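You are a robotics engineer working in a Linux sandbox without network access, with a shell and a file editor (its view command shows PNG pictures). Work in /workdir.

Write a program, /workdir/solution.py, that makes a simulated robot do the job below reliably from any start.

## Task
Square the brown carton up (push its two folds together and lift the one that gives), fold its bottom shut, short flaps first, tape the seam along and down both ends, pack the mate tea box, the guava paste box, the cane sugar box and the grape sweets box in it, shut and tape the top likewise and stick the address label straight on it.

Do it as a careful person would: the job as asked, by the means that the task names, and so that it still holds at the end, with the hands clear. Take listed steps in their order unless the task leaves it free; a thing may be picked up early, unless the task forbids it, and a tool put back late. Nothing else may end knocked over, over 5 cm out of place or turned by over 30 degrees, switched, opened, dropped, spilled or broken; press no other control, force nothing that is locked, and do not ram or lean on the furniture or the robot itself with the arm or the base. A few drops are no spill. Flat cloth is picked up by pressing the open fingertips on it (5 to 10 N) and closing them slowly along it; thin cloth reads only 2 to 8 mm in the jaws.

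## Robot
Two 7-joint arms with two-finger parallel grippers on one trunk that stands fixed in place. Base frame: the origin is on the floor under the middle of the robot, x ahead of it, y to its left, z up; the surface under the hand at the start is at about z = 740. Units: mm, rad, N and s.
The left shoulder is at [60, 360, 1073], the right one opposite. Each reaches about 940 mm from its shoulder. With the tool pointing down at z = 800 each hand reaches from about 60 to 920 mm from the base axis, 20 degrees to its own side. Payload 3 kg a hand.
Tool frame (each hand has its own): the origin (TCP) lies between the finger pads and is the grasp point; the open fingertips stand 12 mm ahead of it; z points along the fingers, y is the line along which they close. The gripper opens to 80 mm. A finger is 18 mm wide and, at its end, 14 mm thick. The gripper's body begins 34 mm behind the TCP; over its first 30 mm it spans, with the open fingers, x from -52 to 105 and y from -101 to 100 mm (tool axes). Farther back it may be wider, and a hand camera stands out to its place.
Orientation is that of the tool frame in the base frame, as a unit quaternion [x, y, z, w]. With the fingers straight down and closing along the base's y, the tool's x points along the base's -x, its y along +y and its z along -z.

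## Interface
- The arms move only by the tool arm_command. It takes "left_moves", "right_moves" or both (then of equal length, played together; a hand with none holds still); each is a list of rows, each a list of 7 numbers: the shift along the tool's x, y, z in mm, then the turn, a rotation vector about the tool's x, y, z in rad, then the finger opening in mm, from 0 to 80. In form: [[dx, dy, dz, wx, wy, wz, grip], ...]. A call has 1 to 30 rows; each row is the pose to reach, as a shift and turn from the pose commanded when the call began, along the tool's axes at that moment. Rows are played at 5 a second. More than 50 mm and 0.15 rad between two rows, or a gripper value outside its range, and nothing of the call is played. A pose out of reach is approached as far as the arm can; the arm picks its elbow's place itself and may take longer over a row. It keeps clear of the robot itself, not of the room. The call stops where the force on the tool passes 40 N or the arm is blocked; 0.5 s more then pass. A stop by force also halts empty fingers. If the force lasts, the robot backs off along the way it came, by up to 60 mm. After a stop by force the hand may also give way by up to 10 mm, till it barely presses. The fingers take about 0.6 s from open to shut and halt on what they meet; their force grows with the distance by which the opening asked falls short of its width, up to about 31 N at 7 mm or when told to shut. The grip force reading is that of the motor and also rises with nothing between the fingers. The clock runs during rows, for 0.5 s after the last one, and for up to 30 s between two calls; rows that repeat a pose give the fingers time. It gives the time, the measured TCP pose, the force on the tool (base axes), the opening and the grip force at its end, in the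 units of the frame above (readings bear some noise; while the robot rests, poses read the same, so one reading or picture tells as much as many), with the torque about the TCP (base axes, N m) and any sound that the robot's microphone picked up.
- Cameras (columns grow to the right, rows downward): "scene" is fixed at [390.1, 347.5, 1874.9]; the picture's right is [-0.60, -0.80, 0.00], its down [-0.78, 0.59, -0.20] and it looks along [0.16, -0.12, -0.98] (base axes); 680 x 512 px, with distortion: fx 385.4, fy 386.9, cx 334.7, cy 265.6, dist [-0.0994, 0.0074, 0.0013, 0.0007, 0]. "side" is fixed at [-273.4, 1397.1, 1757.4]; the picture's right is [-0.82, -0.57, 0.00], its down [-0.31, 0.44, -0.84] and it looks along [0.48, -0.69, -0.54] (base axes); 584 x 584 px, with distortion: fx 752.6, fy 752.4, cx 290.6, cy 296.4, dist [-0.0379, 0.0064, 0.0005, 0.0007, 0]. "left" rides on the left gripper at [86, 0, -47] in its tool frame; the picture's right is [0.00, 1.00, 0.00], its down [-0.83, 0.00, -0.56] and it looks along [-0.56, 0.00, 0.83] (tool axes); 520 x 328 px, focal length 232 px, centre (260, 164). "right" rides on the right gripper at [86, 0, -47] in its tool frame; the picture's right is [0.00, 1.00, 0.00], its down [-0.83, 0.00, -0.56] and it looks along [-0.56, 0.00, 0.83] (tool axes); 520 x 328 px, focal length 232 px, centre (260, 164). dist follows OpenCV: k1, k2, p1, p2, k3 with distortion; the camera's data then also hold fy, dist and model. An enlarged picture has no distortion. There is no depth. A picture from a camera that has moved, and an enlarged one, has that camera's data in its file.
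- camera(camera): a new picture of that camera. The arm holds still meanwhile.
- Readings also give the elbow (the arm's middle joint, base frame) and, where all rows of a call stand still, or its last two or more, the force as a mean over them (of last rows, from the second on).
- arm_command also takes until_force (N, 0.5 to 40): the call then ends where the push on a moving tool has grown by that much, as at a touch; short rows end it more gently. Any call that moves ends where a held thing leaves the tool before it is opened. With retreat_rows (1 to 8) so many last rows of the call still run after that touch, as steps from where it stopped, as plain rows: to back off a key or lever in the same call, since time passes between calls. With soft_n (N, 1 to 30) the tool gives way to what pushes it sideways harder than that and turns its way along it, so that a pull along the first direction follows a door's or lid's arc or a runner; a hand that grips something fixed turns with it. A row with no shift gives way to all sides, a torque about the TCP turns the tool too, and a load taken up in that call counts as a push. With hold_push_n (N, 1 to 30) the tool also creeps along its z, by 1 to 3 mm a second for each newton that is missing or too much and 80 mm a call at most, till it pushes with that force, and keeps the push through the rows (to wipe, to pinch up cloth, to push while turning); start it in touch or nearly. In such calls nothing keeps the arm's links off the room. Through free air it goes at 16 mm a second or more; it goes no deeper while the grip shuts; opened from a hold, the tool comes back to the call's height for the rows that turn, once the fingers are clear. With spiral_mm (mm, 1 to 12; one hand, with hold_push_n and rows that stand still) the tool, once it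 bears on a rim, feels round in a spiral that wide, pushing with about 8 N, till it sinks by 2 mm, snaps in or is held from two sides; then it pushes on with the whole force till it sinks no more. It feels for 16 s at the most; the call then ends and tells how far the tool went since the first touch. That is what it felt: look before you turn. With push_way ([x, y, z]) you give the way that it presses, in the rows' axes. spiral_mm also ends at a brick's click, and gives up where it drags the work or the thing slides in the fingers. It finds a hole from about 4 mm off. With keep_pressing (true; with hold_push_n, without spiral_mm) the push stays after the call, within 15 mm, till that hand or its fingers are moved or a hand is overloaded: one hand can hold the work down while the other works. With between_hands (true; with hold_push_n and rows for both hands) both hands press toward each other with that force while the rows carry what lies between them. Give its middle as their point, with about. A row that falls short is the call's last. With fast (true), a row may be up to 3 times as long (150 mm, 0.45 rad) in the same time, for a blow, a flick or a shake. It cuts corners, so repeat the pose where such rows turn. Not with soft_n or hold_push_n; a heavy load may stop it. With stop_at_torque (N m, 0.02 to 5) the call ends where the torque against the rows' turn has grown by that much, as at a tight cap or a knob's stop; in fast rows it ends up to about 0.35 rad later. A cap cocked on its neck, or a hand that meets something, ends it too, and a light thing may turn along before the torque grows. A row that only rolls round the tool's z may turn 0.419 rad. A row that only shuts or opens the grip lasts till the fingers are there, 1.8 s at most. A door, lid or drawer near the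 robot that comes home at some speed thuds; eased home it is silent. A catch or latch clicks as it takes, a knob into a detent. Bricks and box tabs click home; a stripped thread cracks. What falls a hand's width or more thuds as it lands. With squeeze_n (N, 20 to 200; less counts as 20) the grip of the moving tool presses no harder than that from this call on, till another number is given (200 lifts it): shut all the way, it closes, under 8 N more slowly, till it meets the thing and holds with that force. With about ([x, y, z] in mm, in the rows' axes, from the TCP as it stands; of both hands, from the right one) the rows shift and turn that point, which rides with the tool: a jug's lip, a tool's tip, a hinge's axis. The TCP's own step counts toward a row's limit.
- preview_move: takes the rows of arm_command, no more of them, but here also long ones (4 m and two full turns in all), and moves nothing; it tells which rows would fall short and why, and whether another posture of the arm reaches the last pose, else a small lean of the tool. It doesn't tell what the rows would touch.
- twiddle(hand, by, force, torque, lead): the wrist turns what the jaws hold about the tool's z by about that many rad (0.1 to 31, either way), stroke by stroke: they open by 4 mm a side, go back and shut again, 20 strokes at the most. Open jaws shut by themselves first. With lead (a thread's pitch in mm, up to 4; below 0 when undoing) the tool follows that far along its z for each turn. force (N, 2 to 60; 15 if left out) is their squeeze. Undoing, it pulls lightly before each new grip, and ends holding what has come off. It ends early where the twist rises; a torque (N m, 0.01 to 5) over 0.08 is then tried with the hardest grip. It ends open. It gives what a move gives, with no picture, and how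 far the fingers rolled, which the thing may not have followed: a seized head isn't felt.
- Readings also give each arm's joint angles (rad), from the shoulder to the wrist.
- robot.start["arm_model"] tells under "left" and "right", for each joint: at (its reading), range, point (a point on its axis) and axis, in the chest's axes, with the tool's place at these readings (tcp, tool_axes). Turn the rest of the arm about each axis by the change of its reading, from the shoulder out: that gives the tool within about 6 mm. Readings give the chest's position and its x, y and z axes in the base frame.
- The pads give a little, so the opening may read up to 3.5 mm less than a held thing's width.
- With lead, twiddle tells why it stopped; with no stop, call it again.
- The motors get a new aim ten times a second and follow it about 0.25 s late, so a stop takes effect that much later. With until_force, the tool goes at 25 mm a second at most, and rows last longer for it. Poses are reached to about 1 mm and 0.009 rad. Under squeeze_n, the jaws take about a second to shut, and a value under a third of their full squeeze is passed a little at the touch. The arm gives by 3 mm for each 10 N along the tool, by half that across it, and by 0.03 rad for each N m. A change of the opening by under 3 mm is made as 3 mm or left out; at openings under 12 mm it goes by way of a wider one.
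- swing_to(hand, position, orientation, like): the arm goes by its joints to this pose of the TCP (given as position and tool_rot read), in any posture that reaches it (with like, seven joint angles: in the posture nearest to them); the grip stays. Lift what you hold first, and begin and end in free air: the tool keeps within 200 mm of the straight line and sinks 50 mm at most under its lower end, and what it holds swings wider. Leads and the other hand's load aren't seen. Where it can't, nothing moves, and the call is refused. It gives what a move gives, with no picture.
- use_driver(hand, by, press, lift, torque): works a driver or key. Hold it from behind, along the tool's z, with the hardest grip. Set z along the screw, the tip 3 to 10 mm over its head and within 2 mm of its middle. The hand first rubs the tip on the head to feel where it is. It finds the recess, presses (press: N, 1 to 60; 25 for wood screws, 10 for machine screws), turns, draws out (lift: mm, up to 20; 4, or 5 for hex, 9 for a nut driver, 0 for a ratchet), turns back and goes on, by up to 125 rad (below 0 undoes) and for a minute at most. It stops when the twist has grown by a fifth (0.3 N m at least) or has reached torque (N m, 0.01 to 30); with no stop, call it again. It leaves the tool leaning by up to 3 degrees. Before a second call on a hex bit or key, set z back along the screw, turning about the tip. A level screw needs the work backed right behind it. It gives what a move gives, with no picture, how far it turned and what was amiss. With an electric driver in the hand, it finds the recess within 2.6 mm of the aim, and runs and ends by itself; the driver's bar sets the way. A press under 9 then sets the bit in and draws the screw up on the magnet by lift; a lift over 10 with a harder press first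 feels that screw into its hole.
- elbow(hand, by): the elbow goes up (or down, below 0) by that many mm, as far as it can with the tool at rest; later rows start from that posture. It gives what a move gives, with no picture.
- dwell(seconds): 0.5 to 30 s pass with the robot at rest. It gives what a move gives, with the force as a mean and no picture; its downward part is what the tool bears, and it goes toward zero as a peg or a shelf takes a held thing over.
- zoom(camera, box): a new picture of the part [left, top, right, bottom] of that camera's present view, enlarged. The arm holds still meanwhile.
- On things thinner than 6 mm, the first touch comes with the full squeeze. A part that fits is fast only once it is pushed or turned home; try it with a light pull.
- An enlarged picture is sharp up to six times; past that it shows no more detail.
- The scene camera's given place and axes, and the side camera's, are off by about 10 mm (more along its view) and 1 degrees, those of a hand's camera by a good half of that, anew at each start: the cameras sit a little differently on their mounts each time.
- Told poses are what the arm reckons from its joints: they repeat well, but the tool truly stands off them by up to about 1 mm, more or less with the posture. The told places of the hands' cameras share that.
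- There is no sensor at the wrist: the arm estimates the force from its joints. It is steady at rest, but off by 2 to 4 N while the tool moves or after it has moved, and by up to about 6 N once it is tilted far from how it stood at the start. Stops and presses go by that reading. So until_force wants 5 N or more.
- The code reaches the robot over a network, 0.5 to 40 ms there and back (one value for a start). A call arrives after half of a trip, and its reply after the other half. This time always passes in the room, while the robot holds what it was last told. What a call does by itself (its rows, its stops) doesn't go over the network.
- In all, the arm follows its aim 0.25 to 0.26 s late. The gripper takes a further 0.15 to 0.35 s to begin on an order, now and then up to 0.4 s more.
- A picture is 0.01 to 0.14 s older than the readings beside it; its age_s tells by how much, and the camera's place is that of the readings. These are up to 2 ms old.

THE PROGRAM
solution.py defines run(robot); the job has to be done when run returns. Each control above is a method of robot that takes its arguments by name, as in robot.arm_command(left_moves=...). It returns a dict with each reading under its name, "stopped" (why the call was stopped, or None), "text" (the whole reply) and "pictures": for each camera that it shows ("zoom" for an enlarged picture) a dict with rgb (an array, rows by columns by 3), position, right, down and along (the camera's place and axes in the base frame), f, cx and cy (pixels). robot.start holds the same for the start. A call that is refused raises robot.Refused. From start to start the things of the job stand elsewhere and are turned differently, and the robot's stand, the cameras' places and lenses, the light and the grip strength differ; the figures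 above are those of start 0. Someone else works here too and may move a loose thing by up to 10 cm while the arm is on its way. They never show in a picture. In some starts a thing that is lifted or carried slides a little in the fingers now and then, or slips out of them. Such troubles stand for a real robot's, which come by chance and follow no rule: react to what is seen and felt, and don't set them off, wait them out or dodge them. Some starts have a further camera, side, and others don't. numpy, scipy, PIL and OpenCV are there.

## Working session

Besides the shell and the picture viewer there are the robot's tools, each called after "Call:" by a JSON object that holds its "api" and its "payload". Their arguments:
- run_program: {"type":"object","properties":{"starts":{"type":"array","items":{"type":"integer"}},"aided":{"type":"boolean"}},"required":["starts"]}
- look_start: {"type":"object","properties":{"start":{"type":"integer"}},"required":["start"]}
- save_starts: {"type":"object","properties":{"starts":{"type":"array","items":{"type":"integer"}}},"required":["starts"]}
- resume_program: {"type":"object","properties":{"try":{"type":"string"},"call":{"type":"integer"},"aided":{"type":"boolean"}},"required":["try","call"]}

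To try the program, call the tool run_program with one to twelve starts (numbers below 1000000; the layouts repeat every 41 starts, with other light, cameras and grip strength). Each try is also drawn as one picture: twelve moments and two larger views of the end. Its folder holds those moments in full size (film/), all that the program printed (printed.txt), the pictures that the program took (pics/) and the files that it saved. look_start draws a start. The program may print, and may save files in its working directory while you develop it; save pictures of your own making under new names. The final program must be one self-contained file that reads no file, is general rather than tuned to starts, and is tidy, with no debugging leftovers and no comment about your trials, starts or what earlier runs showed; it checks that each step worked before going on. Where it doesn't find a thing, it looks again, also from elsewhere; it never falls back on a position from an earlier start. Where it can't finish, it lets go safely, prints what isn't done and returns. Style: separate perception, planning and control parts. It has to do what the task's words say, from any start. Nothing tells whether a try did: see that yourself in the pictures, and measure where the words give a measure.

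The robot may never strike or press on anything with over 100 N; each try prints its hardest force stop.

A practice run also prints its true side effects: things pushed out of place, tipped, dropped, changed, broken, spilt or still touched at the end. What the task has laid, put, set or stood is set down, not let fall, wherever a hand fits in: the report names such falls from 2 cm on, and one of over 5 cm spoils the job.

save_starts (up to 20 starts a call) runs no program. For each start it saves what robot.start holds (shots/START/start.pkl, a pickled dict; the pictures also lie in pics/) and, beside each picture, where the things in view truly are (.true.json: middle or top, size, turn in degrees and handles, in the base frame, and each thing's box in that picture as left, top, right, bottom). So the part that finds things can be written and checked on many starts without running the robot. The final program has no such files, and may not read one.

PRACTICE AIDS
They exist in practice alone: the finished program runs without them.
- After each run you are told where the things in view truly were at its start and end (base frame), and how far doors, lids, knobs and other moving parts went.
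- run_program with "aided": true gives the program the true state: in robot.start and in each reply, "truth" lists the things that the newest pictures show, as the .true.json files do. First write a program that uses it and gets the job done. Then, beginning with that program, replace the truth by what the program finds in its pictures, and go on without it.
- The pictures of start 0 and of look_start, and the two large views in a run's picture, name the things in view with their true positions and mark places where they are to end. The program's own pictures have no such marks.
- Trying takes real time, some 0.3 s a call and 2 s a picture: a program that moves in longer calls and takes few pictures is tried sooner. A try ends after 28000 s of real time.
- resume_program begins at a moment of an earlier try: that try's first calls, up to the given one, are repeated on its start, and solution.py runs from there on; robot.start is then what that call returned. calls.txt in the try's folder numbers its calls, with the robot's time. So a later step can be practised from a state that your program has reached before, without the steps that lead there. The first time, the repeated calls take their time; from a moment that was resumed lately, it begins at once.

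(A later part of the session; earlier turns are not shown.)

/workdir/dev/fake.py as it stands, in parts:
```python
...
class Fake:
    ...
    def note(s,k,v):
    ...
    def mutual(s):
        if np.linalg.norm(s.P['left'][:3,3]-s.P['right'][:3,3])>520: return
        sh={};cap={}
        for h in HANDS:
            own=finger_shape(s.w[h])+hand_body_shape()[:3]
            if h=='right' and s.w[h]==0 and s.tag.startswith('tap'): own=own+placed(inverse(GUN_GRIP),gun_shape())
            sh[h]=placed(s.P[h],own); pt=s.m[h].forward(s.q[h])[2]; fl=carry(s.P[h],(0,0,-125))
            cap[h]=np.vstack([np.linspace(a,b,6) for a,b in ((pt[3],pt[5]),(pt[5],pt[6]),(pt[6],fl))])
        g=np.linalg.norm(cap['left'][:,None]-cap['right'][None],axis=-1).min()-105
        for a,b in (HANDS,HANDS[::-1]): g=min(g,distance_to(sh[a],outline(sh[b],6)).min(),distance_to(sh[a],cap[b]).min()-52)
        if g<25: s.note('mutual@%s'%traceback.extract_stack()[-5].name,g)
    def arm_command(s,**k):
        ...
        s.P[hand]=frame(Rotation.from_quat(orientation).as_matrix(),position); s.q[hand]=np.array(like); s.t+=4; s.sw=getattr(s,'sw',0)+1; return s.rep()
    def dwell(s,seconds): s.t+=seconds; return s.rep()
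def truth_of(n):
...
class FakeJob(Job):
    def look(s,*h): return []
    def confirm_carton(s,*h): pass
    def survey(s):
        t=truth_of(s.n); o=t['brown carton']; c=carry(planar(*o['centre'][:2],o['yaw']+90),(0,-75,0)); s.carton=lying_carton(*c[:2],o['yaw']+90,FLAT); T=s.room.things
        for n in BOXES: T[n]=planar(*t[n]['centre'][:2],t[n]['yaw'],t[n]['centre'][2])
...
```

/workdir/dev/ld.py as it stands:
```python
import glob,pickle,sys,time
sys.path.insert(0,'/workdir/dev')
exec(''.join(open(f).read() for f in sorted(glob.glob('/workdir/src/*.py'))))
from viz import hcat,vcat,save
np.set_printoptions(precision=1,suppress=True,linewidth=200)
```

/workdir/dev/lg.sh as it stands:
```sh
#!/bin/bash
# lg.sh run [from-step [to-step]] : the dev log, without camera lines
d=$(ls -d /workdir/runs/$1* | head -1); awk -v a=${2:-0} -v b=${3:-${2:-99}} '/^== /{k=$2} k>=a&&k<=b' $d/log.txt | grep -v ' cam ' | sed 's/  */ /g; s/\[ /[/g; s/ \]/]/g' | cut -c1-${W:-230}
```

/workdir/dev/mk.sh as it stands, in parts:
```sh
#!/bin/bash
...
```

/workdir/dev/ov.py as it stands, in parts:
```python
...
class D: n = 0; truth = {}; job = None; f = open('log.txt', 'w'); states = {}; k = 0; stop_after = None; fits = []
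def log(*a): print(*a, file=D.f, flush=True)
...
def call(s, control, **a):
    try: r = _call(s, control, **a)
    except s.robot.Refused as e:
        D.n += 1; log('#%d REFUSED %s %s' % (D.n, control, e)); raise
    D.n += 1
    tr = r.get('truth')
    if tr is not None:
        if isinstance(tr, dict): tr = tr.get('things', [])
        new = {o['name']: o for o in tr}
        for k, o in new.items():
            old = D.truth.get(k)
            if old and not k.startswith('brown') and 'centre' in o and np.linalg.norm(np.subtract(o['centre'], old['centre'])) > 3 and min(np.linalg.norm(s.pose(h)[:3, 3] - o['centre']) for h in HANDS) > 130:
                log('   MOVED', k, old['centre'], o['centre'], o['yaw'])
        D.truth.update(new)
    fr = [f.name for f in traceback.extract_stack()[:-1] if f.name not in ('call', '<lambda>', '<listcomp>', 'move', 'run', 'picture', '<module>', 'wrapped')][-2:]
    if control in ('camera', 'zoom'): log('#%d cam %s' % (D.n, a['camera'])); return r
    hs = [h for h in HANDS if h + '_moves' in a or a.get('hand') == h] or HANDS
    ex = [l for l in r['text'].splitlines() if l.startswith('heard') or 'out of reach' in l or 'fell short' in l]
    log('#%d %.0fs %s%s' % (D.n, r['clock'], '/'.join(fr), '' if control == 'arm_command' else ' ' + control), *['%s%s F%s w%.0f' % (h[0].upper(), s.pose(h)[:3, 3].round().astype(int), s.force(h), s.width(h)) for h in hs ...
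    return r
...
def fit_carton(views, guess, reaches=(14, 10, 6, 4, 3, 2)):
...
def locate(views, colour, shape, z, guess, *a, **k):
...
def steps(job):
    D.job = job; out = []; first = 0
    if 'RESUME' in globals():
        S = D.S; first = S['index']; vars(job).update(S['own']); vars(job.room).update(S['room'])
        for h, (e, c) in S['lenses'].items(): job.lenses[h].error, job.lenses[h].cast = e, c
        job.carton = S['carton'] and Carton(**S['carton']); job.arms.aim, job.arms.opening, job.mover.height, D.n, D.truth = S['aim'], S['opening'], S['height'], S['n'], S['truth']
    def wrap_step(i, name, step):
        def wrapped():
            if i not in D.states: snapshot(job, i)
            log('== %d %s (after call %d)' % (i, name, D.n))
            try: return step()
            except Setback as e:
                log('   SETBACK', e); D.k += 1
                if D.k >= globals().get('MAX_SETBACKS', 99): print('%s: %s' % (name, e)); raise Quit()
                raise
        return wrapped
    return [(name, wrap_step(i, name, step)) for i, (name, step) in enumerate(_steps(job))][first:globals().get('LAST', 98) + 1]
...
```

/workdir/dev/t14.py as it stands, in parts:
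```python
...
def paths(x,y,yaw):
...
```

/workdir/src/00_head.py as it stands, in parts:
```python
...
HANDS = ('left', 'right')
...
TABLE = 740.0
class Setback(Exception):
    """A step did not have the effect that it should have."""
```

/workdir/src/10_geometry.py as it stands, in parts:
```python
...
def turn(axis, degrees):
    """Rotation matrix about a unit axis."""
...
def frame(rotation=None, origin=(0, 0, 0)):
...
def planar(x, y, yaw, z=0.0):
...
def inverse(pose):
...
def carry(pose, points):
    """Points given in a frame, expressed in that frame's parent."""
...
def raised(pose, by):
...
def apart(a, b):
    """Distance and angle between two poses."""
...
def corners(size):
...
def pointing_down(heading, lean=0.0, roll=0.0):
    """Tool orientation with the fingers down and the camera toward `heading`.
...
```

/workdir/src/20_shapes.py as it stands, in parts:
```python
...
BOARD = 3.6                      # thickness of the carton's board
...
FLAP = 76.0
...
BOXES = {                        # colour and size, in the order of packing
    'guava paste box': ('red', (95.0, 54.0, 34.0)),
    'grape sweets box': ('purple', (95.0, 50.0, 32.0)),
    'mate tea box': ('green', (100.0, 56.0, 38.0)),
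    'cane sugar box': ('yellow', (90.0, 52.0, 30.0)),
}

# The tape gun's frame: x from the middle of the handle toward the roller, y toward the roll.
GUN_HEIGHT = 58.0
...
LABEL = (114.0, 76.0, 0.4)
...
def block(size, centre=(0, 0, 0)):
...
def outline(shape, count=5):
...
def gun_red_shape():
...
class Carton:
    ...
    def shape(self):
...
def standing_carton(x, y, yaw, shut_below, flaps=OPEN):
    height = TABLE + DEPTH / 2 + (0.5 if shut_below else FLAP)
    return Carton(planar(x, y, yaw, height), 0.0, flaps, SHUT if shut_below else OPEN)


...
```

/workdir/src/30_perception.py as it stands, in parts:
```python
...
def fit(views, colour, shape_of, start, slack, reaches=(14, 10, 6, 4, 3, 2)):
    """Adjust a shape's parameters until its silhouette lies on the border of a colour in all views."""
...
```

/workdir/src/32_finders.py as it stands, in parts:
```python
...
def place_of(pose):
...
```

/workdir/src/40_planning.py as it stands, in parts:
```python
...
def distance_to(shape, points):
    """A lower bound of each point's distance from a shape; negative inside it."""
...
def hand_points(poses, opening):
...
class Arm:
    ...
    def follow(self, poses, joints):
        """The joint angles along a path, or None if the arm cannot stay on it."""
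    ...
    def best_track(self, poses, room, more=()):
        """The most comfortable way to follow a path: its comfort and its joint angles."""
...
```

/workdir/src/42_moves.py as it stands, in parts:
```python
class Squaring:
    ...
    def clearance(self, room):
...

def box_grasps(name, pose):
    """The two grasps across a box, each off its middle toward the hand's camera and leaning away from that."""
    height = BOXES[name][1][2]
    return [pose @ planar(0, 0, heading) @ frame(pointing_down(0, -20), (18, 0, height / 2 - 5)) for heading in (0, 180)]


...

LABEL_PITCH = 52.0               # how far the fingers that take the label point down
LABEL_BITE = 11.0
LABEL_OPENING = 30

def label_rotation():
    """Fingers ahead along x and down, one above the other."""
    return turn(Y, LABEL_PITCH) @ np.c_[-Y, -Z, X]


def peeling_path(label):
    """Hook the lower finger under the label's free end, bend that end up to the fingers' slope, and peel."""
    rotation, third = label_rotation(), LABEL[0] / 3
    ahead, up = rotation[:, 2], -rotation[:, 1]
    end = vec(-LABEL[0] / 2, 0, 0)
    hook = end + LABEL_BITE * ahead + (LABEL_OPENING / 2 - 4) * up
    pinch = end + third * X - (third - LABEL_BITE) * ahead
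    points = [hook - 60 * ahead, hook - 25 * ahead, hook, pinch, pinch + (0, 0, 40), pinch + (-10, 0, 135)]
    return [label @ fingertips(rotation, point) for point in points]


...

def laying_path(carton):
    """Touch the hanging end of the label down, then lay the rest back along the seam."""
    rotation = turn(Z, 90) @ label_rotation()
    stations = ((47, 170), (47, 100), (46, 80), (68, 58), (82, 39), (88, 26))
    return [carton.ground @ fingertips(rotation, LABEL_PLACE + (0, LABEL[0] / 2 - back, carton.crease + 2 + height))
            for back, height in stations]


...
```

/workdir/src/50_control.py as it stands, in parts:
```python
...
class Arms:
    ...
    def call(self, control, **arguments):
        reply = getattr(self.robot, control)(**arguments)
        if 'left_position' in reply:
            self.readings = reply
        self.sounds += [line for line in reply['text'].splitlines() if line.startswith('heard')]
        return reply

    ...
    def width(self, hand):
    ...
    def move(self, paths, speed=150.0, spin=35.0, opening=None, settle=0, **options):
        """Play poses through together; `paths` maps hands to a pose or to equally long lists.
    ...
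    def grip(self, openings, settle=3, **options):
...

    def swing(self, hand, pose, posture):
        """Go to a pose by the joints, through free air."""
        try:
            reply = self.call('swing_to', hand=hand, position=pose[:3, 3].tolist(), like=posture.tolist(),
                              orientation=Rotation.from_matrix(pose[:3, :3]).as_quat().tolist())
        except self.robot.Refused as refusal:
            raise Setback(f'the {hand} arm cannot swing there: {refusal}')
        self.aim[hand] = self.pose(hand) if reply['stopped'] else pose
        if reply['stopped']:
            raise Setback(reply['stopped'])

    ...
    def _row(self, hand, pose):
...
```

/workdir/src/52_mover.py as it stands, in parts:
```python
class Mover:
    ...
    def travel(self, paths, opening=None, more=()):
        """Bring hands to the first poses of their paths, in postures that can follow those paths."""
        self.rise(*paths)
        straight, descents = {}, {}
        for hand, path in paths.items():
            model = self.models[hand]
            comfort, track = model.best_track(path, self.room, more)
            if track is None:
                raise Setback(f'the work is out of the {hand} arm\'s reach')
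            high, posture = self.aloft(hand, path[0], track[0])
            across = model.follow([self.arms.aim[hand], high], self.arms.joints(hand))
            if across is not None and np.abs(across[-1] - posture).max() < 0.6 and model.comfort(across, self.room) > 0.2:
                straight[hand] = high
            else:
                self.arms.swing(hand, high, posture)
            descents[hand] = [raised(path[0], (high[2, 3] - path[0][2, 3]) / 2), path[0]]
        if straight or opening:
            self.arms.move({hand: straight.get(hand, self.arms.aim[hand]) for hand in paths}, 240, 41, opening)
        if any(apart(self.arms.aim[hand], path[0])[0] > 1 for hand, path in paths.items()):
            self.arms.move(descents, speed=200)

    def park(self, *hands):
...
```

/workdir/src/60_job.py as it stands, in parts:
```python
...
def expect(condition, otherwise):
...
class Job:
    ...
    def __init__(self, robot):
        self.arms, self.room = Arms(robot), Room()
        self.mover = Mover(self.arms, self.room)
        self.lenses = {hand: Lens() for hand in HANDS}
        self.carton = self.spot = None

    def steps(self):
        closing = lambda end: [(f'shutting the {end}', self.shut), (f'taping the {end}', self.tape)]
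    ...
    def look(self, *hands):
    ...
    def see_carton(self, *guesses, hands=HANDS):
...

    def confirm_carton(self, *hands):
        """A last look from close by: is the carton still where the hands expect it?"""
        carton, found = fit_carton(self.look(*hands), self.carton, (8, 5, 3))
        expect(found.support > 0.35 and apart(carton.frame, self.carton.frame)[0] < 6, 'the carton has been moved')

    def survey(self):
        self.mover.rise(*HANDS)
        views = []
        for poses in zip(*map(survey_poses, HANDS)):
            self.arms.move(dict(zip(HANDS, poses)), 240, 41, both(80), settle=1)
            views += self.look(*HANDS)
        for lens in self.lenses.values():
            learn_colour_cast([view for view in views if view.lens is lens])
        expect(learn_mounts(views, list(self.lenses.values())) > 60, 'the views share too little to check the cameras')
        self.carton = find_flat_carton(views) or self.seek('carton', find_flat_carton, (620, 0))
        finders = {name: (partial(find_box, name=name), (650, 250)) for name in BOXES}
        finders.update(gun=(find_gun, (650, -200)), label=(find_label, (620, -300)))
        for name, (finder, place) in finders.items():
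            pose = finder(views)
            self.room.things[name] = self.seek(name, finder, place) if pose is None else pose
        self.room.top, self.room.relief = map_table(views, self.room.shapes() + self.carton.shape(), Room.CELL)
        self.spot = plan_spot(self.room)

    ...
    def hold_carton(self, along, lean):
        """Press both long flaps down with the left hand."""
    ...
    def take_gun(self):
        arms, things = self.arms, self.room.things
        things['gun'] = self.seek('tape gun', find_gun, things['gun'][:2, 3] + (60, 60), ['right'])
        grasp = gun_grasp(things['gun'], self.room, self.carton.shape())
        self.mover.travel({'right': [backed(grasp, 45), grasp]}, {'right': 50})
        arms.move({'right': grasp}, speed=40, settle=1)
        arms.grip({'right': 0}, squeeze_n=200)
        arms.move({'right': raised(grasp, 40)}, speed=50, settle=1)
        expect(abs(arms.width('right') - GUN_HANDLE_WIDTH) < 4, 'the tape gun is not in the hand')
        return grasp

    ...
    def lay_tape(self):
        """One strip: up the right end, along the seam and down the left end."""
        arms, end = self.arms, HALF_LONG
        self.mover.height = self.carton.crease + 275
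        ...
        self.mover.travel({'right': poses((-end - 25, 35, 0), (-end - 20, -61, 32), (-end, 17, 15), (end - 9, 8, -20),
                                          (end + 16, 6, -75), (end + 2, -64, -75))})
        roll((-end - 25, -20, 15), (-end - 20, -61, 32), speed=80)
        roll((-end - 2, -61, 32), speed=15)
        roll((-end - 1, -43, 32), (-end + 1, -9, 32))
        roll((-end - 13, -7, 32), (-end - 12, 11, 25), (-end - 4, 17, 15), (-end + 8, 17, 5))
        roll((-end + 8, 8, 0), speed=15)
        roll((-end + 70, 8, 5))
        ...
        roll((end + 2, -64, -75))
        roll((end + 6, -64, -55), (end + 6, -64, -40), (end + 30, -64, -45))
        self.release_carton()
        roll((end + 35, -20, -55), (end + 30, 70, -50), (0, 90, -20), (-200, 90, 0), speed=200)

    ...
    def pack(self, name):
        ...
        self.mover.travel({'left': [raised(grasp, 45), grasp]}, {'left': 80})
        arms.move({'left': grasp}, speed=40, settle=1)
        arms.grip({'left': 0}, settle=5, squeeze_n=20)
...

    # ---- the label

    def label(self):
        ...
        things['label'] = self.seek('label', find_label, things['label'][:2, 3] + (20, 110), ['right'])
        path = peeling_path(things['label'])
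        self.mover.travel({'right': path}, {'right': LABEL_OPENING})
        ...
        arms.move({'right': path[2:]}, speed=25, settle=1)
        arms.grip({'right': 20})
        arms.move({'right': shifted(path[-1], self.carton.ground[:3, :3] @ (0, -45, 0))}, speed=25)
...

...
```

View /workdir/dev/m.png

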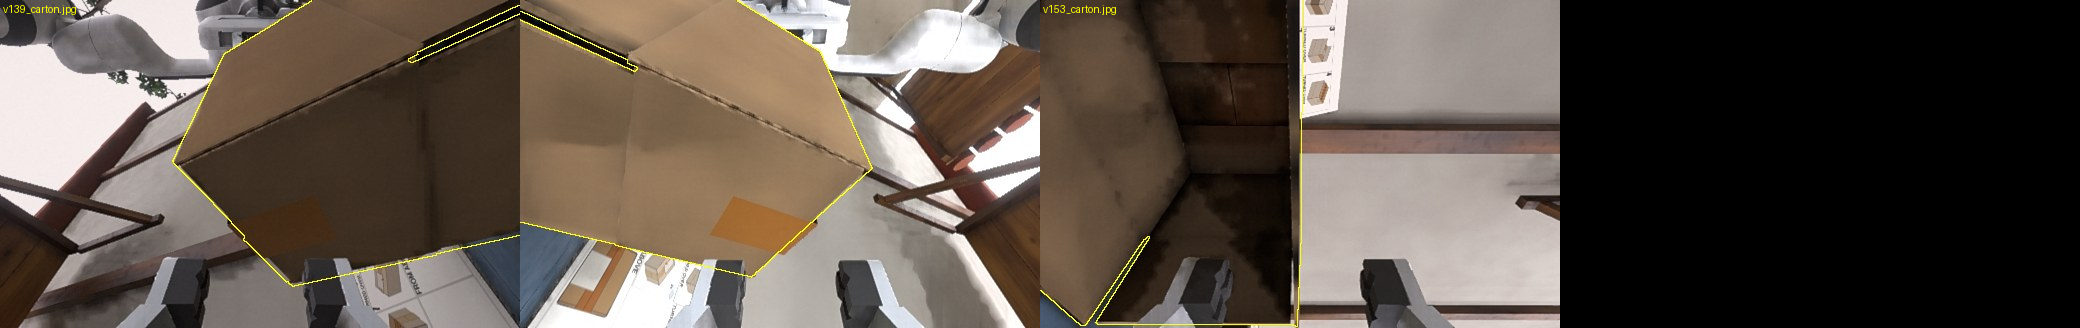

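```bash
cd /workdir; python3 - <<'E'
def sub(p,*pairs):
    s=open(p).read()
    for a,b in zip(pairs[::2],pairs[1::2]):
        assert a in s,(p,a)
        s=s.replace(a,b)
    open(p,'w').write(s)
def cut(p,a,b,new):
    s=open(p).read(); i=s.index(a); j=s.index(b,i) if b else len(s)
    open(p,'w').write(s[:i]+new+s[j:])
open('dev/ed.py','w').write('''def sub(p,*pairs):
    p='/workdir/src/'+p if '/' not in p else p
    s=open(p).read()
    for a,b in zip(pairs[::2],pairs[1::2]):
        assert a in s,(p,a)
        s=s.replace(a,b)
    open(p,'w').write(s)
def cut(p,a,b,new):
    p='/workdir/src/'+p if '/' not in p else p
    s=open(p).read(); i=s.index(a); j=s.index(b,i) if b else len(s)
    open(p,'w').write(s[:i]+new+s[j:])
''')
cut('src/20_shapes.py',"    'guava paste box'","}","""    'mate tea box': ('green', (100.0, 56.0, 38.0)),
    'guava paste box': ('red', (95.0, 54.0, 34.0)),
    'cane sugar box': ('yellow', (90.0, 52.0, 30.0)),
    'grape sweets box': ('purple', (95.0, 50.0, 32.0)),
""")
sub('src/20_shapes.py',"(0.5 if shut_below else FLAP)","(BOARD / 2 if shut_below else FLAP)")
cut('src/42_moves.py',"def box_grasps","LABEL_PITCH",'''PACKING_LEAN = 26.0              # lets the hand's camera pass over the near wall
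PACKING_SIDES = (-1, 1, 0, 0)    # a box at either end, one between them and one on top of that


def box_grasps(name, pose):
    """The grasps across a box, with the hand leaning away from its camera."""
    height = BOXES[name][1][2]
    return [pose @ planar(0, 0, heading) @ frame(pointing_down(0, -lean), (6, 0, height / 2 - 5))
            for lean in (PACKING_LEAN, 18) for heading in (0, 180)]


def choose_box_grasp(name, room, carton, arm):
    def merit(grasp):
        gap = room.clearance(hand_points([grasp, raised(grasp, 60)], 80), [name], carton.shape())
        comfort, _ = arm.best_track([raised(grasp, 150), grasp], room, carton.shape())
        return min(gap, 6) / 10 + comfort + 2 * grasp[2, 2]

    return max(box_grasps(name, room.things[name]), key=merit)


def inside_pose(carton, side, z):
    """The hand in the carton, which its body all but fills: its fingers swing toward one end."""
    rotation = turn(X, -18 * side) @ pointing_down(0, -PACKING_LEAN)
    return carton.ground @ planar(0, 0, 180) @ frame(rotation, (18, 67 * rotation[1, 2], z))


def packing_path(carton, name, in_hand):
    """The hand's way down into the carton, till the box stands on the floor or on the box before it."""
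    place = list(BOXES).index(name)
    side = PACKING_SIDES[place]
    floor = TABLE + BOARD + (list(BOXES.values())[2][1][2] if place == 3 else 0)
    z = floor - carry(inside_pose(carton, side, 0) @ in_hand, corners(BOXES[name][1]))[:, 2].min()
    stations = ((0, carton.crease + 160), (0, carton.crease + 60), (0, carton.crease - 6), (side, z + 30), (side, z))
    return [inside_pose(carton, *station) for station in stations]


def nudging_path(carton, side):
    """The shut fingers go down beside a box in the carton; opening, they will slide it to the end."""
    return [inside_pose(carton, *station) for station in ((0, TABLE + 68), (-side, TABLE + 66), (-side, TABLE + 42),
                                                          (0, TABLE + 38))]


''')
cut('src/42_moves.py',"def label_rotation","def peeling_path",'''def label_rotation(camera):
    """Fingers ahead along x and down, one above the other, with the camera to the left (1) or right (-1)."""
    return turn(Y, LABEL_PITCH) @ np.c_[camera * Y, camera * Z, X]


''')
sub('src/42_moves.py',"def peeling_path(label):","def peeling_path(label, camera):","label_rotation(), LABEL[0] / 3","label_rotation(camera), LABEL[0] / 3",
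 "rotation[:, 2], -rotation[:, 1]","rotation[:, 2], camera * rotation[:, 1]","def laying_path(carton):","def laying_path(carton, camera):","@ label_rotation()","@ label_rotation(camera)",
 "stations = ((47, 170), (47, 100)","stations = ((170, 190), (47, 150), (47, 100)")
sub('src/50_control.py','''    def swing(self''','''    def can_follow(self, paths):
        """Whether the arms, from their present postures, reach all poses of their paths."""
        for hand, path in paths.items():
            rows = [self._row(hand, pose) for pose in path]
            text = self.call('preview_move', **{hand + '_moves': rows})['text']
            if 'fall short' in text and 'other arm' not in text:
                return False
        return True

    def swing(self''',"        if 'left_position' in reply:\n","        if control != 'preview_move':\n")
sub('src/52_mover.py',"""            if across is not None and np.abs(across[-1] - posture).max() < 0.6 and model.comfort(across, self.room) > 0.2:
""","""            if (model.comfort(across, self.room) > 0.2
                    and model.comfort(model.follow([high] + path, across[-1]), self.room, more) > comfort - 0.15
                    and self.arms.can_follow({hand: [high] + path})):
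""")
cut('src/60_job.py',"    def confirm_carton","    def survey",'''    def confirm(self, name, expected, found, fit):
        """Object to a thing that is not where the hands expect it, unless a second look has found it there again."""
        doubted, self.doubts[name] = self.doubts.get(name), expected
        if fit.support > 0.4 and apart(found, expected)[0] < 6:
            return True
        expect(doubted is not None and apart(doubted, expected)[0] < 4, f'the {name} has been moved')
        return False

    def confirm_carton(self, *hands):
        """A last look from close by."""
        carton, found = fit_carton(self.look(*hands), self.carton, (8, 5, 3))
        self.confirm('carton', self.carton.frame, carton.frame, found)

    def confirm_thing(self, name, hand, colour, shape):
        """A last look from close by."""
        expected = self.room.things[name]
        pose, found = locate(self.look(hand), colour, shape, expected[2, 3], place_of(expected), (12, 8, 5, 3, 3))
        self.confirm(name, expected, pose, found)

''')
sub('src/60_job.py',"""        doubted, self.doubts[name] = self.doubts.get(name), expected
        if fit.support > 0.4 and apart(found, expected)[0] < 6:
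            return True
        expect(doubted is not None and apart(doubted, expected)[0] < 4, f'the {name} has been moved')
        return False
""","""        doubted = self.doubts.pop(name, None)
        if (fit.support < 0.4 or apart(found, expected)[0] > 6) and (doubted is None or apart(doubted, expected)[0] > 4):
            self.doubts[name] = expected
            raise Setback(f'the {name} seems to have been moved')
""","        self.carton = self.spot = None\n","        self.carton = self.spot = None\n        self.doubts = {}\n",
"-61, 32","-52, 32","-64, -75","-52, -75","-64, -55","-52, -55","-64, -40","-52, -40","-64, -45","-52, -45","(-end - 1, -43, 32), ","(-end - 1, -35, 32), ",
"""        arms.move({'right': grasp}, speed=40, settle=1)
        arms.grip({'right': 0}, squeeze_n=200)""","""        self.confirm_thing('gun', 'right', 'red', gun_red_shape())
        arms.move({'right': grasp}, speed=40, settle=1)
        arms.grip({'right': 0}, squeeze_n=200)""")
cut('src/60_job.py',"        arms.move({'left': grasp}, speed=40","    # ---- the label",'''        self.confirm_thing(name, 'left', 'other', [block(size)])
        arms.move({'left': grasp}, speed=40, settle=1)
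        arms.grip({'left': 0}, settle=5, squeeze_n=20)
        expect(abs(arms.width('left') - size[1]) < 6, f'the {name} is not in the hand')
        path = packing_path(self.carton, name, inverse(grasp) @ box)
        self.mover.travel({'left': path}, more=self.carton.shape())
        arms.move({'left': path[1]})
        arms.move({'left': path[2:]}, speed=25, spin=18, until_force=7)
        expect(arms.pose('left')[2, 3] < path[-1][2, 3] + 15, f'the {name} does not go down into the carton')
        arms.grip({'left': size[1] + 6})
        del room.things[name]
        side = PACKING_SIDES[list(BOXES).index(name)]
        arms.move({'left': path[-2]}, speed=40)
        if side:
            nudge = nudging_path(self.carton, side)
            arms.move({'left': nudge[:2]}, speed=40, spin=25)
            arms.grip({'left': 0})
            arms.move({'left': nudge[2:]}, speed=25, spin=18, until_force=10)
            for opening in (25, 45, 66):
                arms.grip({'left': opening}, settle=1)
            arms.grip({'left': 40}, settle=1)
        arms.move({'left': path[2]}, speed=50)
        arms.move({'left': path[0]})
        self.see_carton()

''')
cut('src/60_job.py',"        path = peeling_path(things['label'])","        arms.grip({'right': 20})",'''        camera = max((1, -1), key=lambda side: self.mover.models['right'].best_track(
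            peeling_path(things['label'], side) + laying_path(self.carton, side), self.room)[0])
        peeling, path = peeling_path(things['label'], camera), laying_path(self.carton, camera)
        self.mover.park('left')
        self.mover.travel({'right': peeling + path}, {'right': LABEL_OPENING})
        self.confirm_thing('label', 'right', 'white', [block(LABEL)])
        arms.move({'right': peeling[1]})
        arms.move({'right': peeling[2:4]}, speed=25, settle=1)
        arms.grip({'right': 0}, settle=4)
        arms.move({'right': peeling[4:]}, speed=35)
        self.mover.travel({'right': path})
        self.hold_carton(88, 25)
        arms.move({'right': path[1:3]}, speed=100, settle=5)
        arms.move({'right': path[3:]}, speed=25, settle=1)
''')
sub('dev/fake.py',"    def dwell(","    def preview_move(s,**k): return dict(text='')\n    def dwell(","    def confirm_carton(s,*h): pass\n","    def confirm_carton(s,*h): pass\n    def confirm_thing(s,*h): pass\n",
"""        for a,b in (HANDS,HANDS[::-1]): g=min(g,distance_to(sh[a],outline(sh[b],6)).min(),distance_to(sh[a],cap[b]).min()-52)
        if g<25: s.note('mutual@%s'%traceback.extract_stack()[-5].name,g)""","""        G={'cc':g}
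        for a,b in (HANDS,HANDS[::-1]):
            for i,pr in enumerate(sh[a]): G['%s%d-h'%(a[0],i)]=distance_to([pr],outline(sh[b],6)).min(); G['%s%d-c'%(a[0],i)]=distance_to([pr],cap[b]).min()-52
        k=min(G,key=G.get)
        if G[k]<10: s.note('mutual@%s %s'%(traceback.extract_stack()[-5].name,k),G[k])""")
sub('dev/ov.py',"    if control in ('camera', 'zoom')","    if control == 'preview_move':\n        if 'fall short' in r['text']: log('#%d preview' % D.n, r['text'][:260].replace(chr(10), ' '))\n        return r\n    if control in ('camera', 'zoom')","vars(job).update(S['own'])","vars(job).update(S['own'])")
E
python3 dev/fake.py 0 6
```

```text
0 edge 405 foot 885 spot [575.  30.] t689 sw4 cpu22 [shubot:mutual@fold_short_flaps l2-h -7.0] [shubot:mutual@fold_short_flaps r2-h -5.2] [tapbot:mutual@<lambda> l4-h -2.5] [tapbot:mutual@<lambda> r6-h -21.6] [tapbot:mutual@release_carton l4-h 9.5] [shutop:mutual@fold_short_flaps l2-h -7.0] [shutop:mutual@fold_short_flaps r2-h -5.2] [taptop:mutual@<lambda> l4-h -2.5] [taptop:mutual@<lambda> r6-h -21.6] [taptop:mutual@release_carton l4-h 9.5]
6 edge 300 foot 1020 spot [575.  15.] t659 sw5 cpu21 [shubot:mutual@fold_short_flaps r2-h -3.8] [shubot:mutual@fold_short_flaps l2-h -7.0] [tapbot:mutual@<lambda> l4-h -2.5] [tapbot:mutual@<lambda> r6-h -21.6] [tapbot:mutual@release_carton l4-h 9.5] [pacmattea:l gap 0.5] [paccansug:SETBACK the work is out of the left arm's reach 0.0] [shutop:mutual@fold_short_flaps r2-h 2.3] [shutop:mutual@fold_short_flaps l2-h -7.0] [taptop:mutual@<lambda> l4-h -2.5] [taptop:mutual@<lambda> r6-h -21.6] [taptop:mutual@release_carton l4-h 9.5]
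```

```bash
cd /workdir; python3 - <<'E'
exec(open('dev/ed.py').read())
sub('60_job.py',"roll((end + 6, -52, -55), (end + 6, -52, -40), (end + 30, -52, -45))","roll((end + 18, -52, -72))","roll((end + 35, -20, -55), (end + 30, 70, -50)","roll((end + 30, -30, -60), (end + 30, 70, -50)")
E
(python3 dev/fake.py $(seq 0 2 40) > dev/f0.txt 2>&1 &) ; (python3 dev/fake.py $(seq 1 2 40) > dev/f1.txt 2>&1 &); R=053 K=8 M=2 dev/mk.sh ov.py
```

```text
resume 053_start0 call 176
built 1764
```

Call:
{"api": "resume_program", "payload": {"try": "053_start0", "call": 176, "aided": true}}

```text
start 0: the program crashed; ended at 347 s after 3 calls; force stops 0; side effects: none; picture: runs/054_start0/film.png
truly, at the start (base frame, mm): brown carton middle [575.0, 155.0, 742.0], turned -90.0 degrees; mate tea box middle [506.0, 385.0, 759.0], turned -136.0 degrees; brown carton inside top [520.0, 155.0, 818.0], turned -90.0 degrees; guava paste box middle [439.0, 528.0, 757.0], turned 87.0 degrees; cane sugar box middle [619.0, 355.0, 755.0], turned -63.0 degrees; grape sweets box middle [719.0, 391.0, 756.0], turned 103.0 degrees; address label middle [565.0, -370.0, 815.0], turned -90.0 degrees; brown carton back top flap middle [674.0, 5.0, 751.0], turned to 0.0 degrees (shut 90.0, open 0.0); brown carton back wall middle [575.0, 5.0, 751.0], turned to 178.0 degrees (shut 90.0, open 0.0); red tape gun middle [614.0, -218.0, 769.0], turned 5.0 degrees; brown carton back bottom flap middle [476.0, 5.0, 751.0], turned to 0.0 degrees (shut 90.0, open 0.0); brown carton front top flap middle [674.0, 155.0, 742.0], turned to 0.0 degrees (shut 90.0, open 0.0); brown carton left top flap middle [670.0, 190.0, 748.0], turned to 0.0 degrees (shut 90.0, open 0.0);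 brown carton left bottom flap middle [480.0, 190.0, 748.0], turned to 0.0 degrees (shut 90.0, open 0.0); table football ball middle [557.0, 554.0, 763.0], turned -176.0 degrees; brown carton left wall middle [575.0, 190.0, 748.0], turned to 2.0 degrees (shut 90.0, open 0.0)
truly, at the end (base frame, mm): brown carton middle [656.0, 29.0, 802.0], turned -89.0 degrees; mate tea box middle [506.0, 385.0, 759.0], turned -136.0 degrees; brown carton inside top [579.0, 28.0, 748.0], turned -89.0 degrees; guava paste box middle [439.0, 528.0, 757.0], turned 87.0 degrees; cane sugar box middle [619.0, 355.0, 755.0], turned -63.0 degrees; grape sweets box middle [719.0, 391.0, 756.0], turned 103.0 degrees; address label middle [565.0, -370.0, 815.0], turned -90.0 degrees; brown carton right top flap middle [581.0, -84.0, 897.0], turned to 0.0 degrees (shut 90.0, open 0.0); brown carton back top flap middle [471.0, 27.0, 885.0], turned to -54.8 degrees (shut 90.0, open 0.0); brown carton front top flap middle [687.0, 30.0, 885.0], turned to -54.1 degrees (shut 90.0, open 0.0); brown carton right wall middle [581.0, -84.0, 802.0], turned to 90.5 degrees (shut 90.0, open 0.0); red tape gun middle [619.0, -225.0, 769.0], turned 8.0 degrees; table football ball middle [557.0, 554.0, 763.0], turned -176.0 degrees; brown carton left top flap middle [577.0, 140.0, 897.0], turned to 0.0 degrees (shut 90.0, open 0.0); brown carton back wall middle [502.0, 28.0, 802.0], turned to 89.5 degrees (shut 90.0, open 0.0); small wooden dish middle [560.0, 560.0, 754.0], turned -90.0 degrees
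truly, parts that move: brown carton back top flap turns from 90 (shut) to 0 (open) degrees: 0 at the start, -93.6 to 1.3 on the way, -54.8 at the end; brown carton back wall turns from 90 (shut) to 0 (open) degrees: 178 at the start, 89.5 to 178 on the way, 89.5 at the end; brown carton back bottom flap turns from 90 (shut) to 0 (open) degrees: 0 at the start, 0 to 90.4 on the way, 90.3 at the end; brown carton front top flap turns from 90 (shut) to 0 (open) degrees: 0 at the start, -92.6 to 0.6 on the way, -54.1 at the end; brown carton left top flap turns from 90 (shut) to 0 (open) degrees: 0 at the start, 0 to 0 on the way, 0 at the end; brown carton left bottom flap turns from 90 (shut) to 0 (open) degrees: 0 at the start, 0 to 92.1 on the way, 90.4 at the end; brown carton left wall turns from 90 (shut) to 0 (open) degrees: 2 at the start, 2 to 90.5 on the way, 90.5 at the end; brown carton right bottom flap turns from 90 (shut) to 0 (open) degrees: 93.2 at the start, 90.8 to 93.2 on the way, 90.8 at the end
Traceback (most recent call last):
  File "solution.py", line 1758, in run
    try: _run(robot)
         ~~~~^^^^^^^
  File "solution.py", line 1648, in run
    step()
    ~~~~^^
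  File "solution.py", line 1742, in wrapped
    try: return step()
                ~~~~^^
  File "solution.py", line 1578, in pack
    room.things[name] = box = self.seek(name, partial(find_box, name=name), room.things[name][:2, 3] - (0, 90), ['left'])
                              ~~~~~~~~~^^^^^^^^^^^^^^^^^^^^^^^^^^^^^^^^^^^^^^^^^^^^^^^^^^^^^^^^^^^^^^^^^^^^^^^^^^^^^^^^^^
  File "solution.py", line 1346, in seek
    views += self.look_from({hand: watching(hand, x, y, self.mover.height + dz) for hand in hands})
             ~~~~~~~~~~~~~~^^^^^^^^^^^^^^^^^^^^^^^^^^^^^^^^^^^^^^^^^^^^^^^^^^^^^^^^^^^^^^^^^^^^^^^^
  File "solution.py", line 1339, in look_from
    return self.look(*poses)
           ~~~~~~~~~^^^^^^^^
  File "solution.py", line 1335, in look
    return [View(*self.arms.picture(hand), self.arms.width(hand), self.lenses[hand]) for hand in hands]
                  ~~~~~~~~~~~~~~~~~^^^^^^
  File "solution.py", line 1166, in picture
    return self.call('camera', camera=hand)['pictures'][hand], self.pose(hand)
                                                               ~~~~~~~~~^^^^^^
  File "solution.py", line 1152, in pose
    rotation = Rotation.from_quat(self.readings[hand + '_tool_rot']).as_matrix()
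                                  ~~~~~~~~~~~~~^^^^^^^^^^^^^^^^^^^^
KeyError: 'left_tool_rot'
```

```bash
cd /workdir; cat > dev/lq.sh <<'E'
#!/bin/bash
/workdir/dev/lg.sh "$@" | grep -v "^#.*\(travel\|rise\) [LR]" | sed 's/bb=90 //; s/fb=90 //; s/[lr]b=9[0-2] *//g; s/_run_code.//; s/ t90 w9[01]//' | cut -c1-${W:-190}
E
chmod +x dev/lq.sh; dev/lq.sh 054 8 11 | grep -v "^ carton"| sed 's/| C.*ft=-5.//'; dev/lq.sh 054 13 | grep heard;  dev/lq.sh 054 14
```

```text
== 8 packing the mate tea box (after call 176)
END 179 C[656 29 802] y-89 bt=-55 ft=-54 
```

```bash
cd /workdir; python3 - <<'E'
exec(open('dev/ed.py').read())
sub('50_control.py',"if control != 'preview_move':","if 'left_position' in reply:")
E
R=053 K=8 M=2 dev/mk.sh ov.py
```

```text
resume 053_start0 call 176
built 1764
```

Call:
{"api": "resume_program", "payload": {"try": "053_start0", "call": 176, "aided": true}}

```text
start 0: the program ran to its end; ended at 458 s after 65 calls; force stops 0; side effects: parcel guava is still touched; picture: runs/055_start0/film.png
truly, at the start (base frame, mm): brown carton middle [575.0, 155.0, 742.0], turned -90.0 degrees; mate tea box middle [506.0, 385.0, 759.0], turned -136.0 degrees; brown carton inside top [520.0, 155.0, 818.0], turned -90.0 degrees; guava paste box middle [439.0, 528.0, 757.0], turned 87.0 degrees; cane sugar box middle [619.0, 355.0, 755.0], turned -63.0 degrees; grape sweets box middle [719.0, 391.0, 756.0], turned 103.0 degrees; address label middle [565.0, -370.0, 815.0], turned -90.0 degrees; brown carton back top flap middle [674.0, 5.0, 751.0], turned to 0.0 degrees (shut 90.0, open 0.0); brown carton back wall middle [575.0, 5.0, 751.0], turned to 178.0 degrees (shut 90.0, open 0.0); red tape gun middle [614.0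, -218.0, 769.0], turned 5.0 degrees; brown carton back bottom flap middle [476.0, 5.0, 751.0], turned to 0.0 degrees (shut 90.0, open 0.0); brown carton front top flap middle [674.0, 155.0, 742.0], turned to 0.0 degrees (shut 90.0, open 0.0); brown carton left top flap middle [670.0, 190.0, 748.0], turned to 0.0 degrees (shut 90.0, open 0.0); brown carton left bottom flap middle [480.0, 190.0, 748.0], turned to 0.0 degrees (shut 90.0, open 0.0); table football ball middle [557.0, 554.0, 763.0], turned -176.0 degrees; brown carton left wall middle [575.0, 190.0, 748.0], turned to 2.0 degrees (shut 90.0, open 0.0)
truly, at the end (base frame, mm): brown carton middle [656.0, 24.0, 802.0], turned -88.0 degrees; mate tea box middle [567.0, -11.0, 766.0], turned -11.0 degrees; guava paste box middle [567.0, 41.0, 805.0], turned -177.0 degrees; cane sugar box middle [619.0, 355.0, 755.0], turned -63.0 degrees; grape sweets box middle [719.0, 391.0, 756.0], turned 103.0 degrees; address label middle [565.0, -370.0, 815.0], turned -90.0 degrees; brown carton back wall middle [502.0, 19.0, 802.0], turned to 89.5 degrees (shut 90.0, open 0.0); brown carton back bottom flap middle [541.0, 21.0, 742.0], turned to 90.1 degrees (shut 90.0, open 0.0); brown carton left bottom flap middle [576.0, 95.0, 746.0], turned to 89.8 degrees (shut 90.0, open 0.0); brown carton left wall middle [575.0, 133.0, 802.0], turned to 90.5 degrees (shut 90.0, open 0.0); brown carton right bottom flap middle [582.0, -52.0, 746.0], turned to 89.8 degrees (shut 90.0, open 0.0); brown carton back top flap middle [471.0, 18.0, 885.0], turned to -54.4 degrees (shut 90.0, open 0.0); brown carton left top flap middle [575.0, 133.0, 897.0], turned to -0.2 degrees (shut 90.0, open 0.0); brown carton right wall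 middle [583.0, -90.0, 802.0], turned to 90.5 degrees (shut 90.0, open 0.0); brown carton front top flap middle [687.0, 25.0, 886.0], turned to -53.6 degrees (shut 90.0, open 0.0); brown carton right top flap middle [583.0, -91.0, 897.0], turned to -1.4 degrees (shut 90.0, open 0.0)
truly, parts that move: brown carton back top flap turns from 90 (shut) to 0 (open) degrees: 0 at the start, -54.8 to 0 on the way, -54.4 at the end; brown carton back wall turns from 90 (shut) to 0 (open) degrees: 178 at the start, 89.5 to 178 on the way, 89.5 at the end; brown carton back bottom flap turns from 90 (shut) to 0 (open) degrees: 0 at the start, 0 to 90.3 on the way, 90.1 at the end; brown carton front top flap turns from 90 (shut) to 0 (open) degrees: 0 at the start, -54.1 to 0 on the way, -53.6 at the end; brown carton left top flap turns from 90 (shut) to 0 (open) degrees: 0 at the start, -2.1 to 0 on the way, -0.2 at the end; brown carton left bottom flap turns from 90 (shut) to 0 (open) degrees: 0 at the start, 0 to 90.4 on the way, 89.8 at the end; brown carton left wall turns from 90 (shut) to 0 (open) degrees: 2 at the start, 2 to 90.5 on the way, 90.5 at the end; brown carton right top flap turns from 90 (shut) to 0 (open) degrees: 0 at the start, -1.4 to 0 on the way, -1.4 at the end
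packing the guava paste box: the guava paste box does not go down into the carton
packing the guava paste box: the guava paste box does not go down into the carton
```

```bash
cd /workdir; dev/lq.sh 055 8 11 | grep -v "^ carton"| sed 's/| C.*ft=-5.//'; dev/lq.sh 055 13 | grep heard | sed 's/| C.*rt=9.//';  dev/lq.sh 055 14 | sed 's/bt=.*rt=9.//'; cat dev/f0.txt dev/f1.txt | sed 's/\[[a-z]*:mutual@\(fold_short\|<lambda>\|release\)[^]]*\] *//g' | sort -n | cut -c1-250
```

```text
== 8 packing the mate tea box (after call 176)
 locate other [506.4 383.8 45.2] score 0.57 sup 0.90/128 mate tea box err[0.4 -1.2] 1.2
 locate other [505.4 383.3 43.3] score 0.00 sup 0.55/203 mate tea box err[-0.6 -1.7] -0.7
#184 355s pack L[510 388 773] F[-1.2 0.5 -0.6] w80  
#185 358s pack/grip L[510 388 773] F[-1.3 0.5 -0.5] w55  
#190 366s pack L[560 28 922] F[-0.2 0.7 0.2] w55  
#191 373s pack L[561 10 788] F[-1.3 -0.1 -1.2] w55  stopped in row 30 (left hand): the force on the tool changed by as much as was asked; the commanded po
#192 375s pack/grip L[561 10 789] F[-1.6 -0.8 0.4] w62  
#193 376s pack L[560 10 814] F[-2.1 -0.1 -0.4] w62  
#194 378s pack L[560 46 811] F[-0.9 0.8 8.8] w62  
#195 382s pack/grip L[559 47 806] F[-1.1 0.9 1.7] w0  
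#196 383s pack L[559 47 799] F[-1.3 1.2 2.8] w0  stopped in row 4 (left hand): the force on the tool changed by as much as was asked; the commanded pose n
#197 384s pack/grip L[561 47 803] F[0.8 1.8 9.5] w24  
#198 386s pack/grip L[562 46 806] F[-1.2 0.3 9.2] w44  
#199 388s pack/grip L[563 45 810] F[-0.8 1.5 7.9] w65  
#200 390s pack/grip L[562 45 807] F[-0.4 1.2 1.3] w40  
#201 393s pack L[559 27 854] F[-0.3 0.4 0.8] w40  
#202 394s pack L[558 27 1021] F[-0.7 0.4 0.] w40  
== 9 packing the guava paste box (after call 208)
 locate other [437.5 527.4 89.1] score 0.64 sup 0.48/64 guava paste box err[-1.5 -0.6] 2.1
 locate other [438.2 526.5 87.2] score 0.00 sup 0.57/225 guava paste box err[-0.8 -1.5] 0.2
#216 409s pack L[439 534 771] F[-0.7 0.6 1.7] w80  
#217 412s pack/grip L[439 534 771] F[-1.9 -0.2 3.7] w52  
#222 421s pack L[562 20 921] F[-0.5 0.8 -1.8] w52  
#223 426s pack L[562 35 819] F[-0.3 0.2 0.6] w52  stopped in row 24 (left hand): the force on the tool changed by as much as was asked; the commanded pose
 SETBACK the guava paste box does not go down into the carton
#224 428s let_go L[562 35 859] F[-0.6 -0.3 -0.9] w52  
#225 430s let_go R[557 -161 1170] F[2.4 -0.4 -1.4] w80  
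== 9 packing the guava paste box (after call 225)
 MOVED guava paste box [567.0, 39.0, 1132.0] [689.0, 243.0, 757.0] -161.0
 locate other [690.7 246.3 29.7] score 0.79 sup 0.69/74 guava paste box err[1.7 3.3] 10.7
 locate other [689.7 243. 19.1] score 0.00 sup 0.84/317 guava paste box err[0.7 0.] 0.1
#234 443s pack L[686 242 769] F[-1.1 0.6 -1.4] w80  
#235 446s pack/grip L[686 242 770] F[-1.3 0.6 -1.] w54  
#240 452s pack L[563 20 922] F[-1.1 0.2 -2.1] w54  
#241 458s pack L[563 38 816] F[0.3 0.9 1.3] w53  stopped in row 25 (left hand): the force on the tool changed by as much as was asked; the commanded pose 
 SETBACK the guava paste box does not go down into the carton
END 241 C[656 24 802] y-88 bt=-54 ft=-54 
0 edge 405 foot 885 spot [575.  30.] t681 sw4 cpu21 
1 edge 485 foot 975 spot [590.  30.] t685 sw6 cpu21 [stilab:mutual@label r2-c 9.3]
2 edge 405 foot 905 spot [575.  15.] t678 sw4 cpu21 
3 edge 490 foot 950 spot [590.  30.] t685 sw4 cpu21 
4 edge 395 foot 840 spot [575.  30.] t683 sw4 cpu20 [laydow:r gap -1.8] 
5 edge 495 foot 970 spot [590.   0.] t697 sw3 cpu21 
6 edge 300 foot 1020 spot [575.  15.] t651 sw5 cpu20 [pacmattea:l gap 0.5] [paccansug:SETBACK the work is out of the left arm's reach 0.0] 
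7 edge 400 foot 845 spot [575. -75.] t706 sw5 cpu22 [tapbot:r j6 0.0] [tapbot:r UNREACH 0.0] [shutop:l stretch 0.5] [shutop:l UNREACH 0.0]
8 edge 500 foot 1005 spot [590.  15.] t687 sw5 cpu21 [stilab:mutual@label r2-c 8.0]
9 edge 400 foot 890 spot [575.  15.] t686 sw2 cpu21 [tapbot:r j6 0.0] [tapbot:r UNREACH 0.0] 
10 edge 470 foot 895 spot [575.   0.] t680 sw3 cpu19 
11 edge 385 foot 895 spot [575.  15.] t676 sw7 cpu19 
12 edge 405 foot 910 spot [575.  15.] t683 sw6 cpu22 
13 edge 400 foot 770 spot [575.   0.] t684 sw4 cpu21 
14 edge 300 foot 975 spot [575.  30.] t680 sw4 cpu21 
15 edge 400 foot 880 spot [575. -15.] t687 sw5 cpu21 
16 edge 430 foot 915 spot [575.  15.] t697 sw6 cpu20 
17 edge 430 foot 840 spot [575.  30.] t683 sw4 cpu19 
18 edge 300 foot 880 spot [575. -60.] t704 sw7 cpu22 [pacmattea:l j7 0.0] 
19 edge 445 foot 880 spot [575. -15.] t698 sw5 cpu22 [pacmattea:l gap -0.3] 
20 edge 415 foot 835 spot [575.  30.] t695 sw4 cpu21 
21 edge 370 foot 1035 spot [575. -15.] t685 sw3 cpu22 [stilab:mutual@label r2-c 8.3]
22 edge 390 foot 825 spot [575. -30.] t694 sw4 cpu24 
23 edge 445 foot 900 spot [575.  15.] t696 sw2 cpu25 [tapbot:mutual@hold_carton cc -38.8] 
24 edge 360 foot 850 spot [575.  30.] t694 sw3 cpu24 
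25 edge 415 foot 890 spot [575.  15.] t685 sw5 cpu24 
26 edge 540 foot 1005 spot [635.  15.] t690 sw5 cpu22 [shutop:l UNREACH 0.0]
27 edge 410 foot 890 spot [545.  60.] t704 sw7 cpu28 [tapbot:mutual@hold_carton cc -2.5] [stilab:r j5 0.0] [stilab:mutual@label r2-c 8.0]
28 edge 450 foot 865 spot [575. -45.] t665 sw3 cpu17 [pacgraswe:SETBACK the work is out of the left arm's reach 0.0] 
29 edge 450 foot 945 spot [575.  15.] t703 sw7 cpu18 
30 edge 400 foot 880 spot [575.  30.] t681 sw4 cpu16 
31 edge 540 foot 950 spot [635.  15.] t691 sw5 cpu16 [shutop:l UNREACH 0.0]
32 edge 470 foot 945 spot [575.  15.] t678 sw3 cpu16 [stilab:mutual@label r2-c 8.3]
33 edge 425 foot 905 spot [575.  30.] t680 sw3 cpu17 
34 edge 490 foot 1065 spot [590.   0.] t683 sw8 cpu16 
35 edge 460 foot 920 spot [575.   0.] t691 sw2 cpu19 
36 edge 415 foot 990 spot [575.  45.] t693 sw4 cpu20 [squ:r gap -3.2] 
37 edge 460 foot 940 spot [575.  15.] t693 sw4 cpu23 [squ:r gap -5.2] [stilab:mutual@label r2-c 9.3]
38 edge 465 foot 930 spot [575.  45.] t703 sw6 cpu28 
39 edge 505 foot 1000 spot [605. -30.] t691 sw6 cpu22 [shutop:l UNREACH 0.0]
40 edge 540 foot 980 spot [635.  15.] t701 sw5 cpu22 [shutop:l UNREACH 0.0]
```

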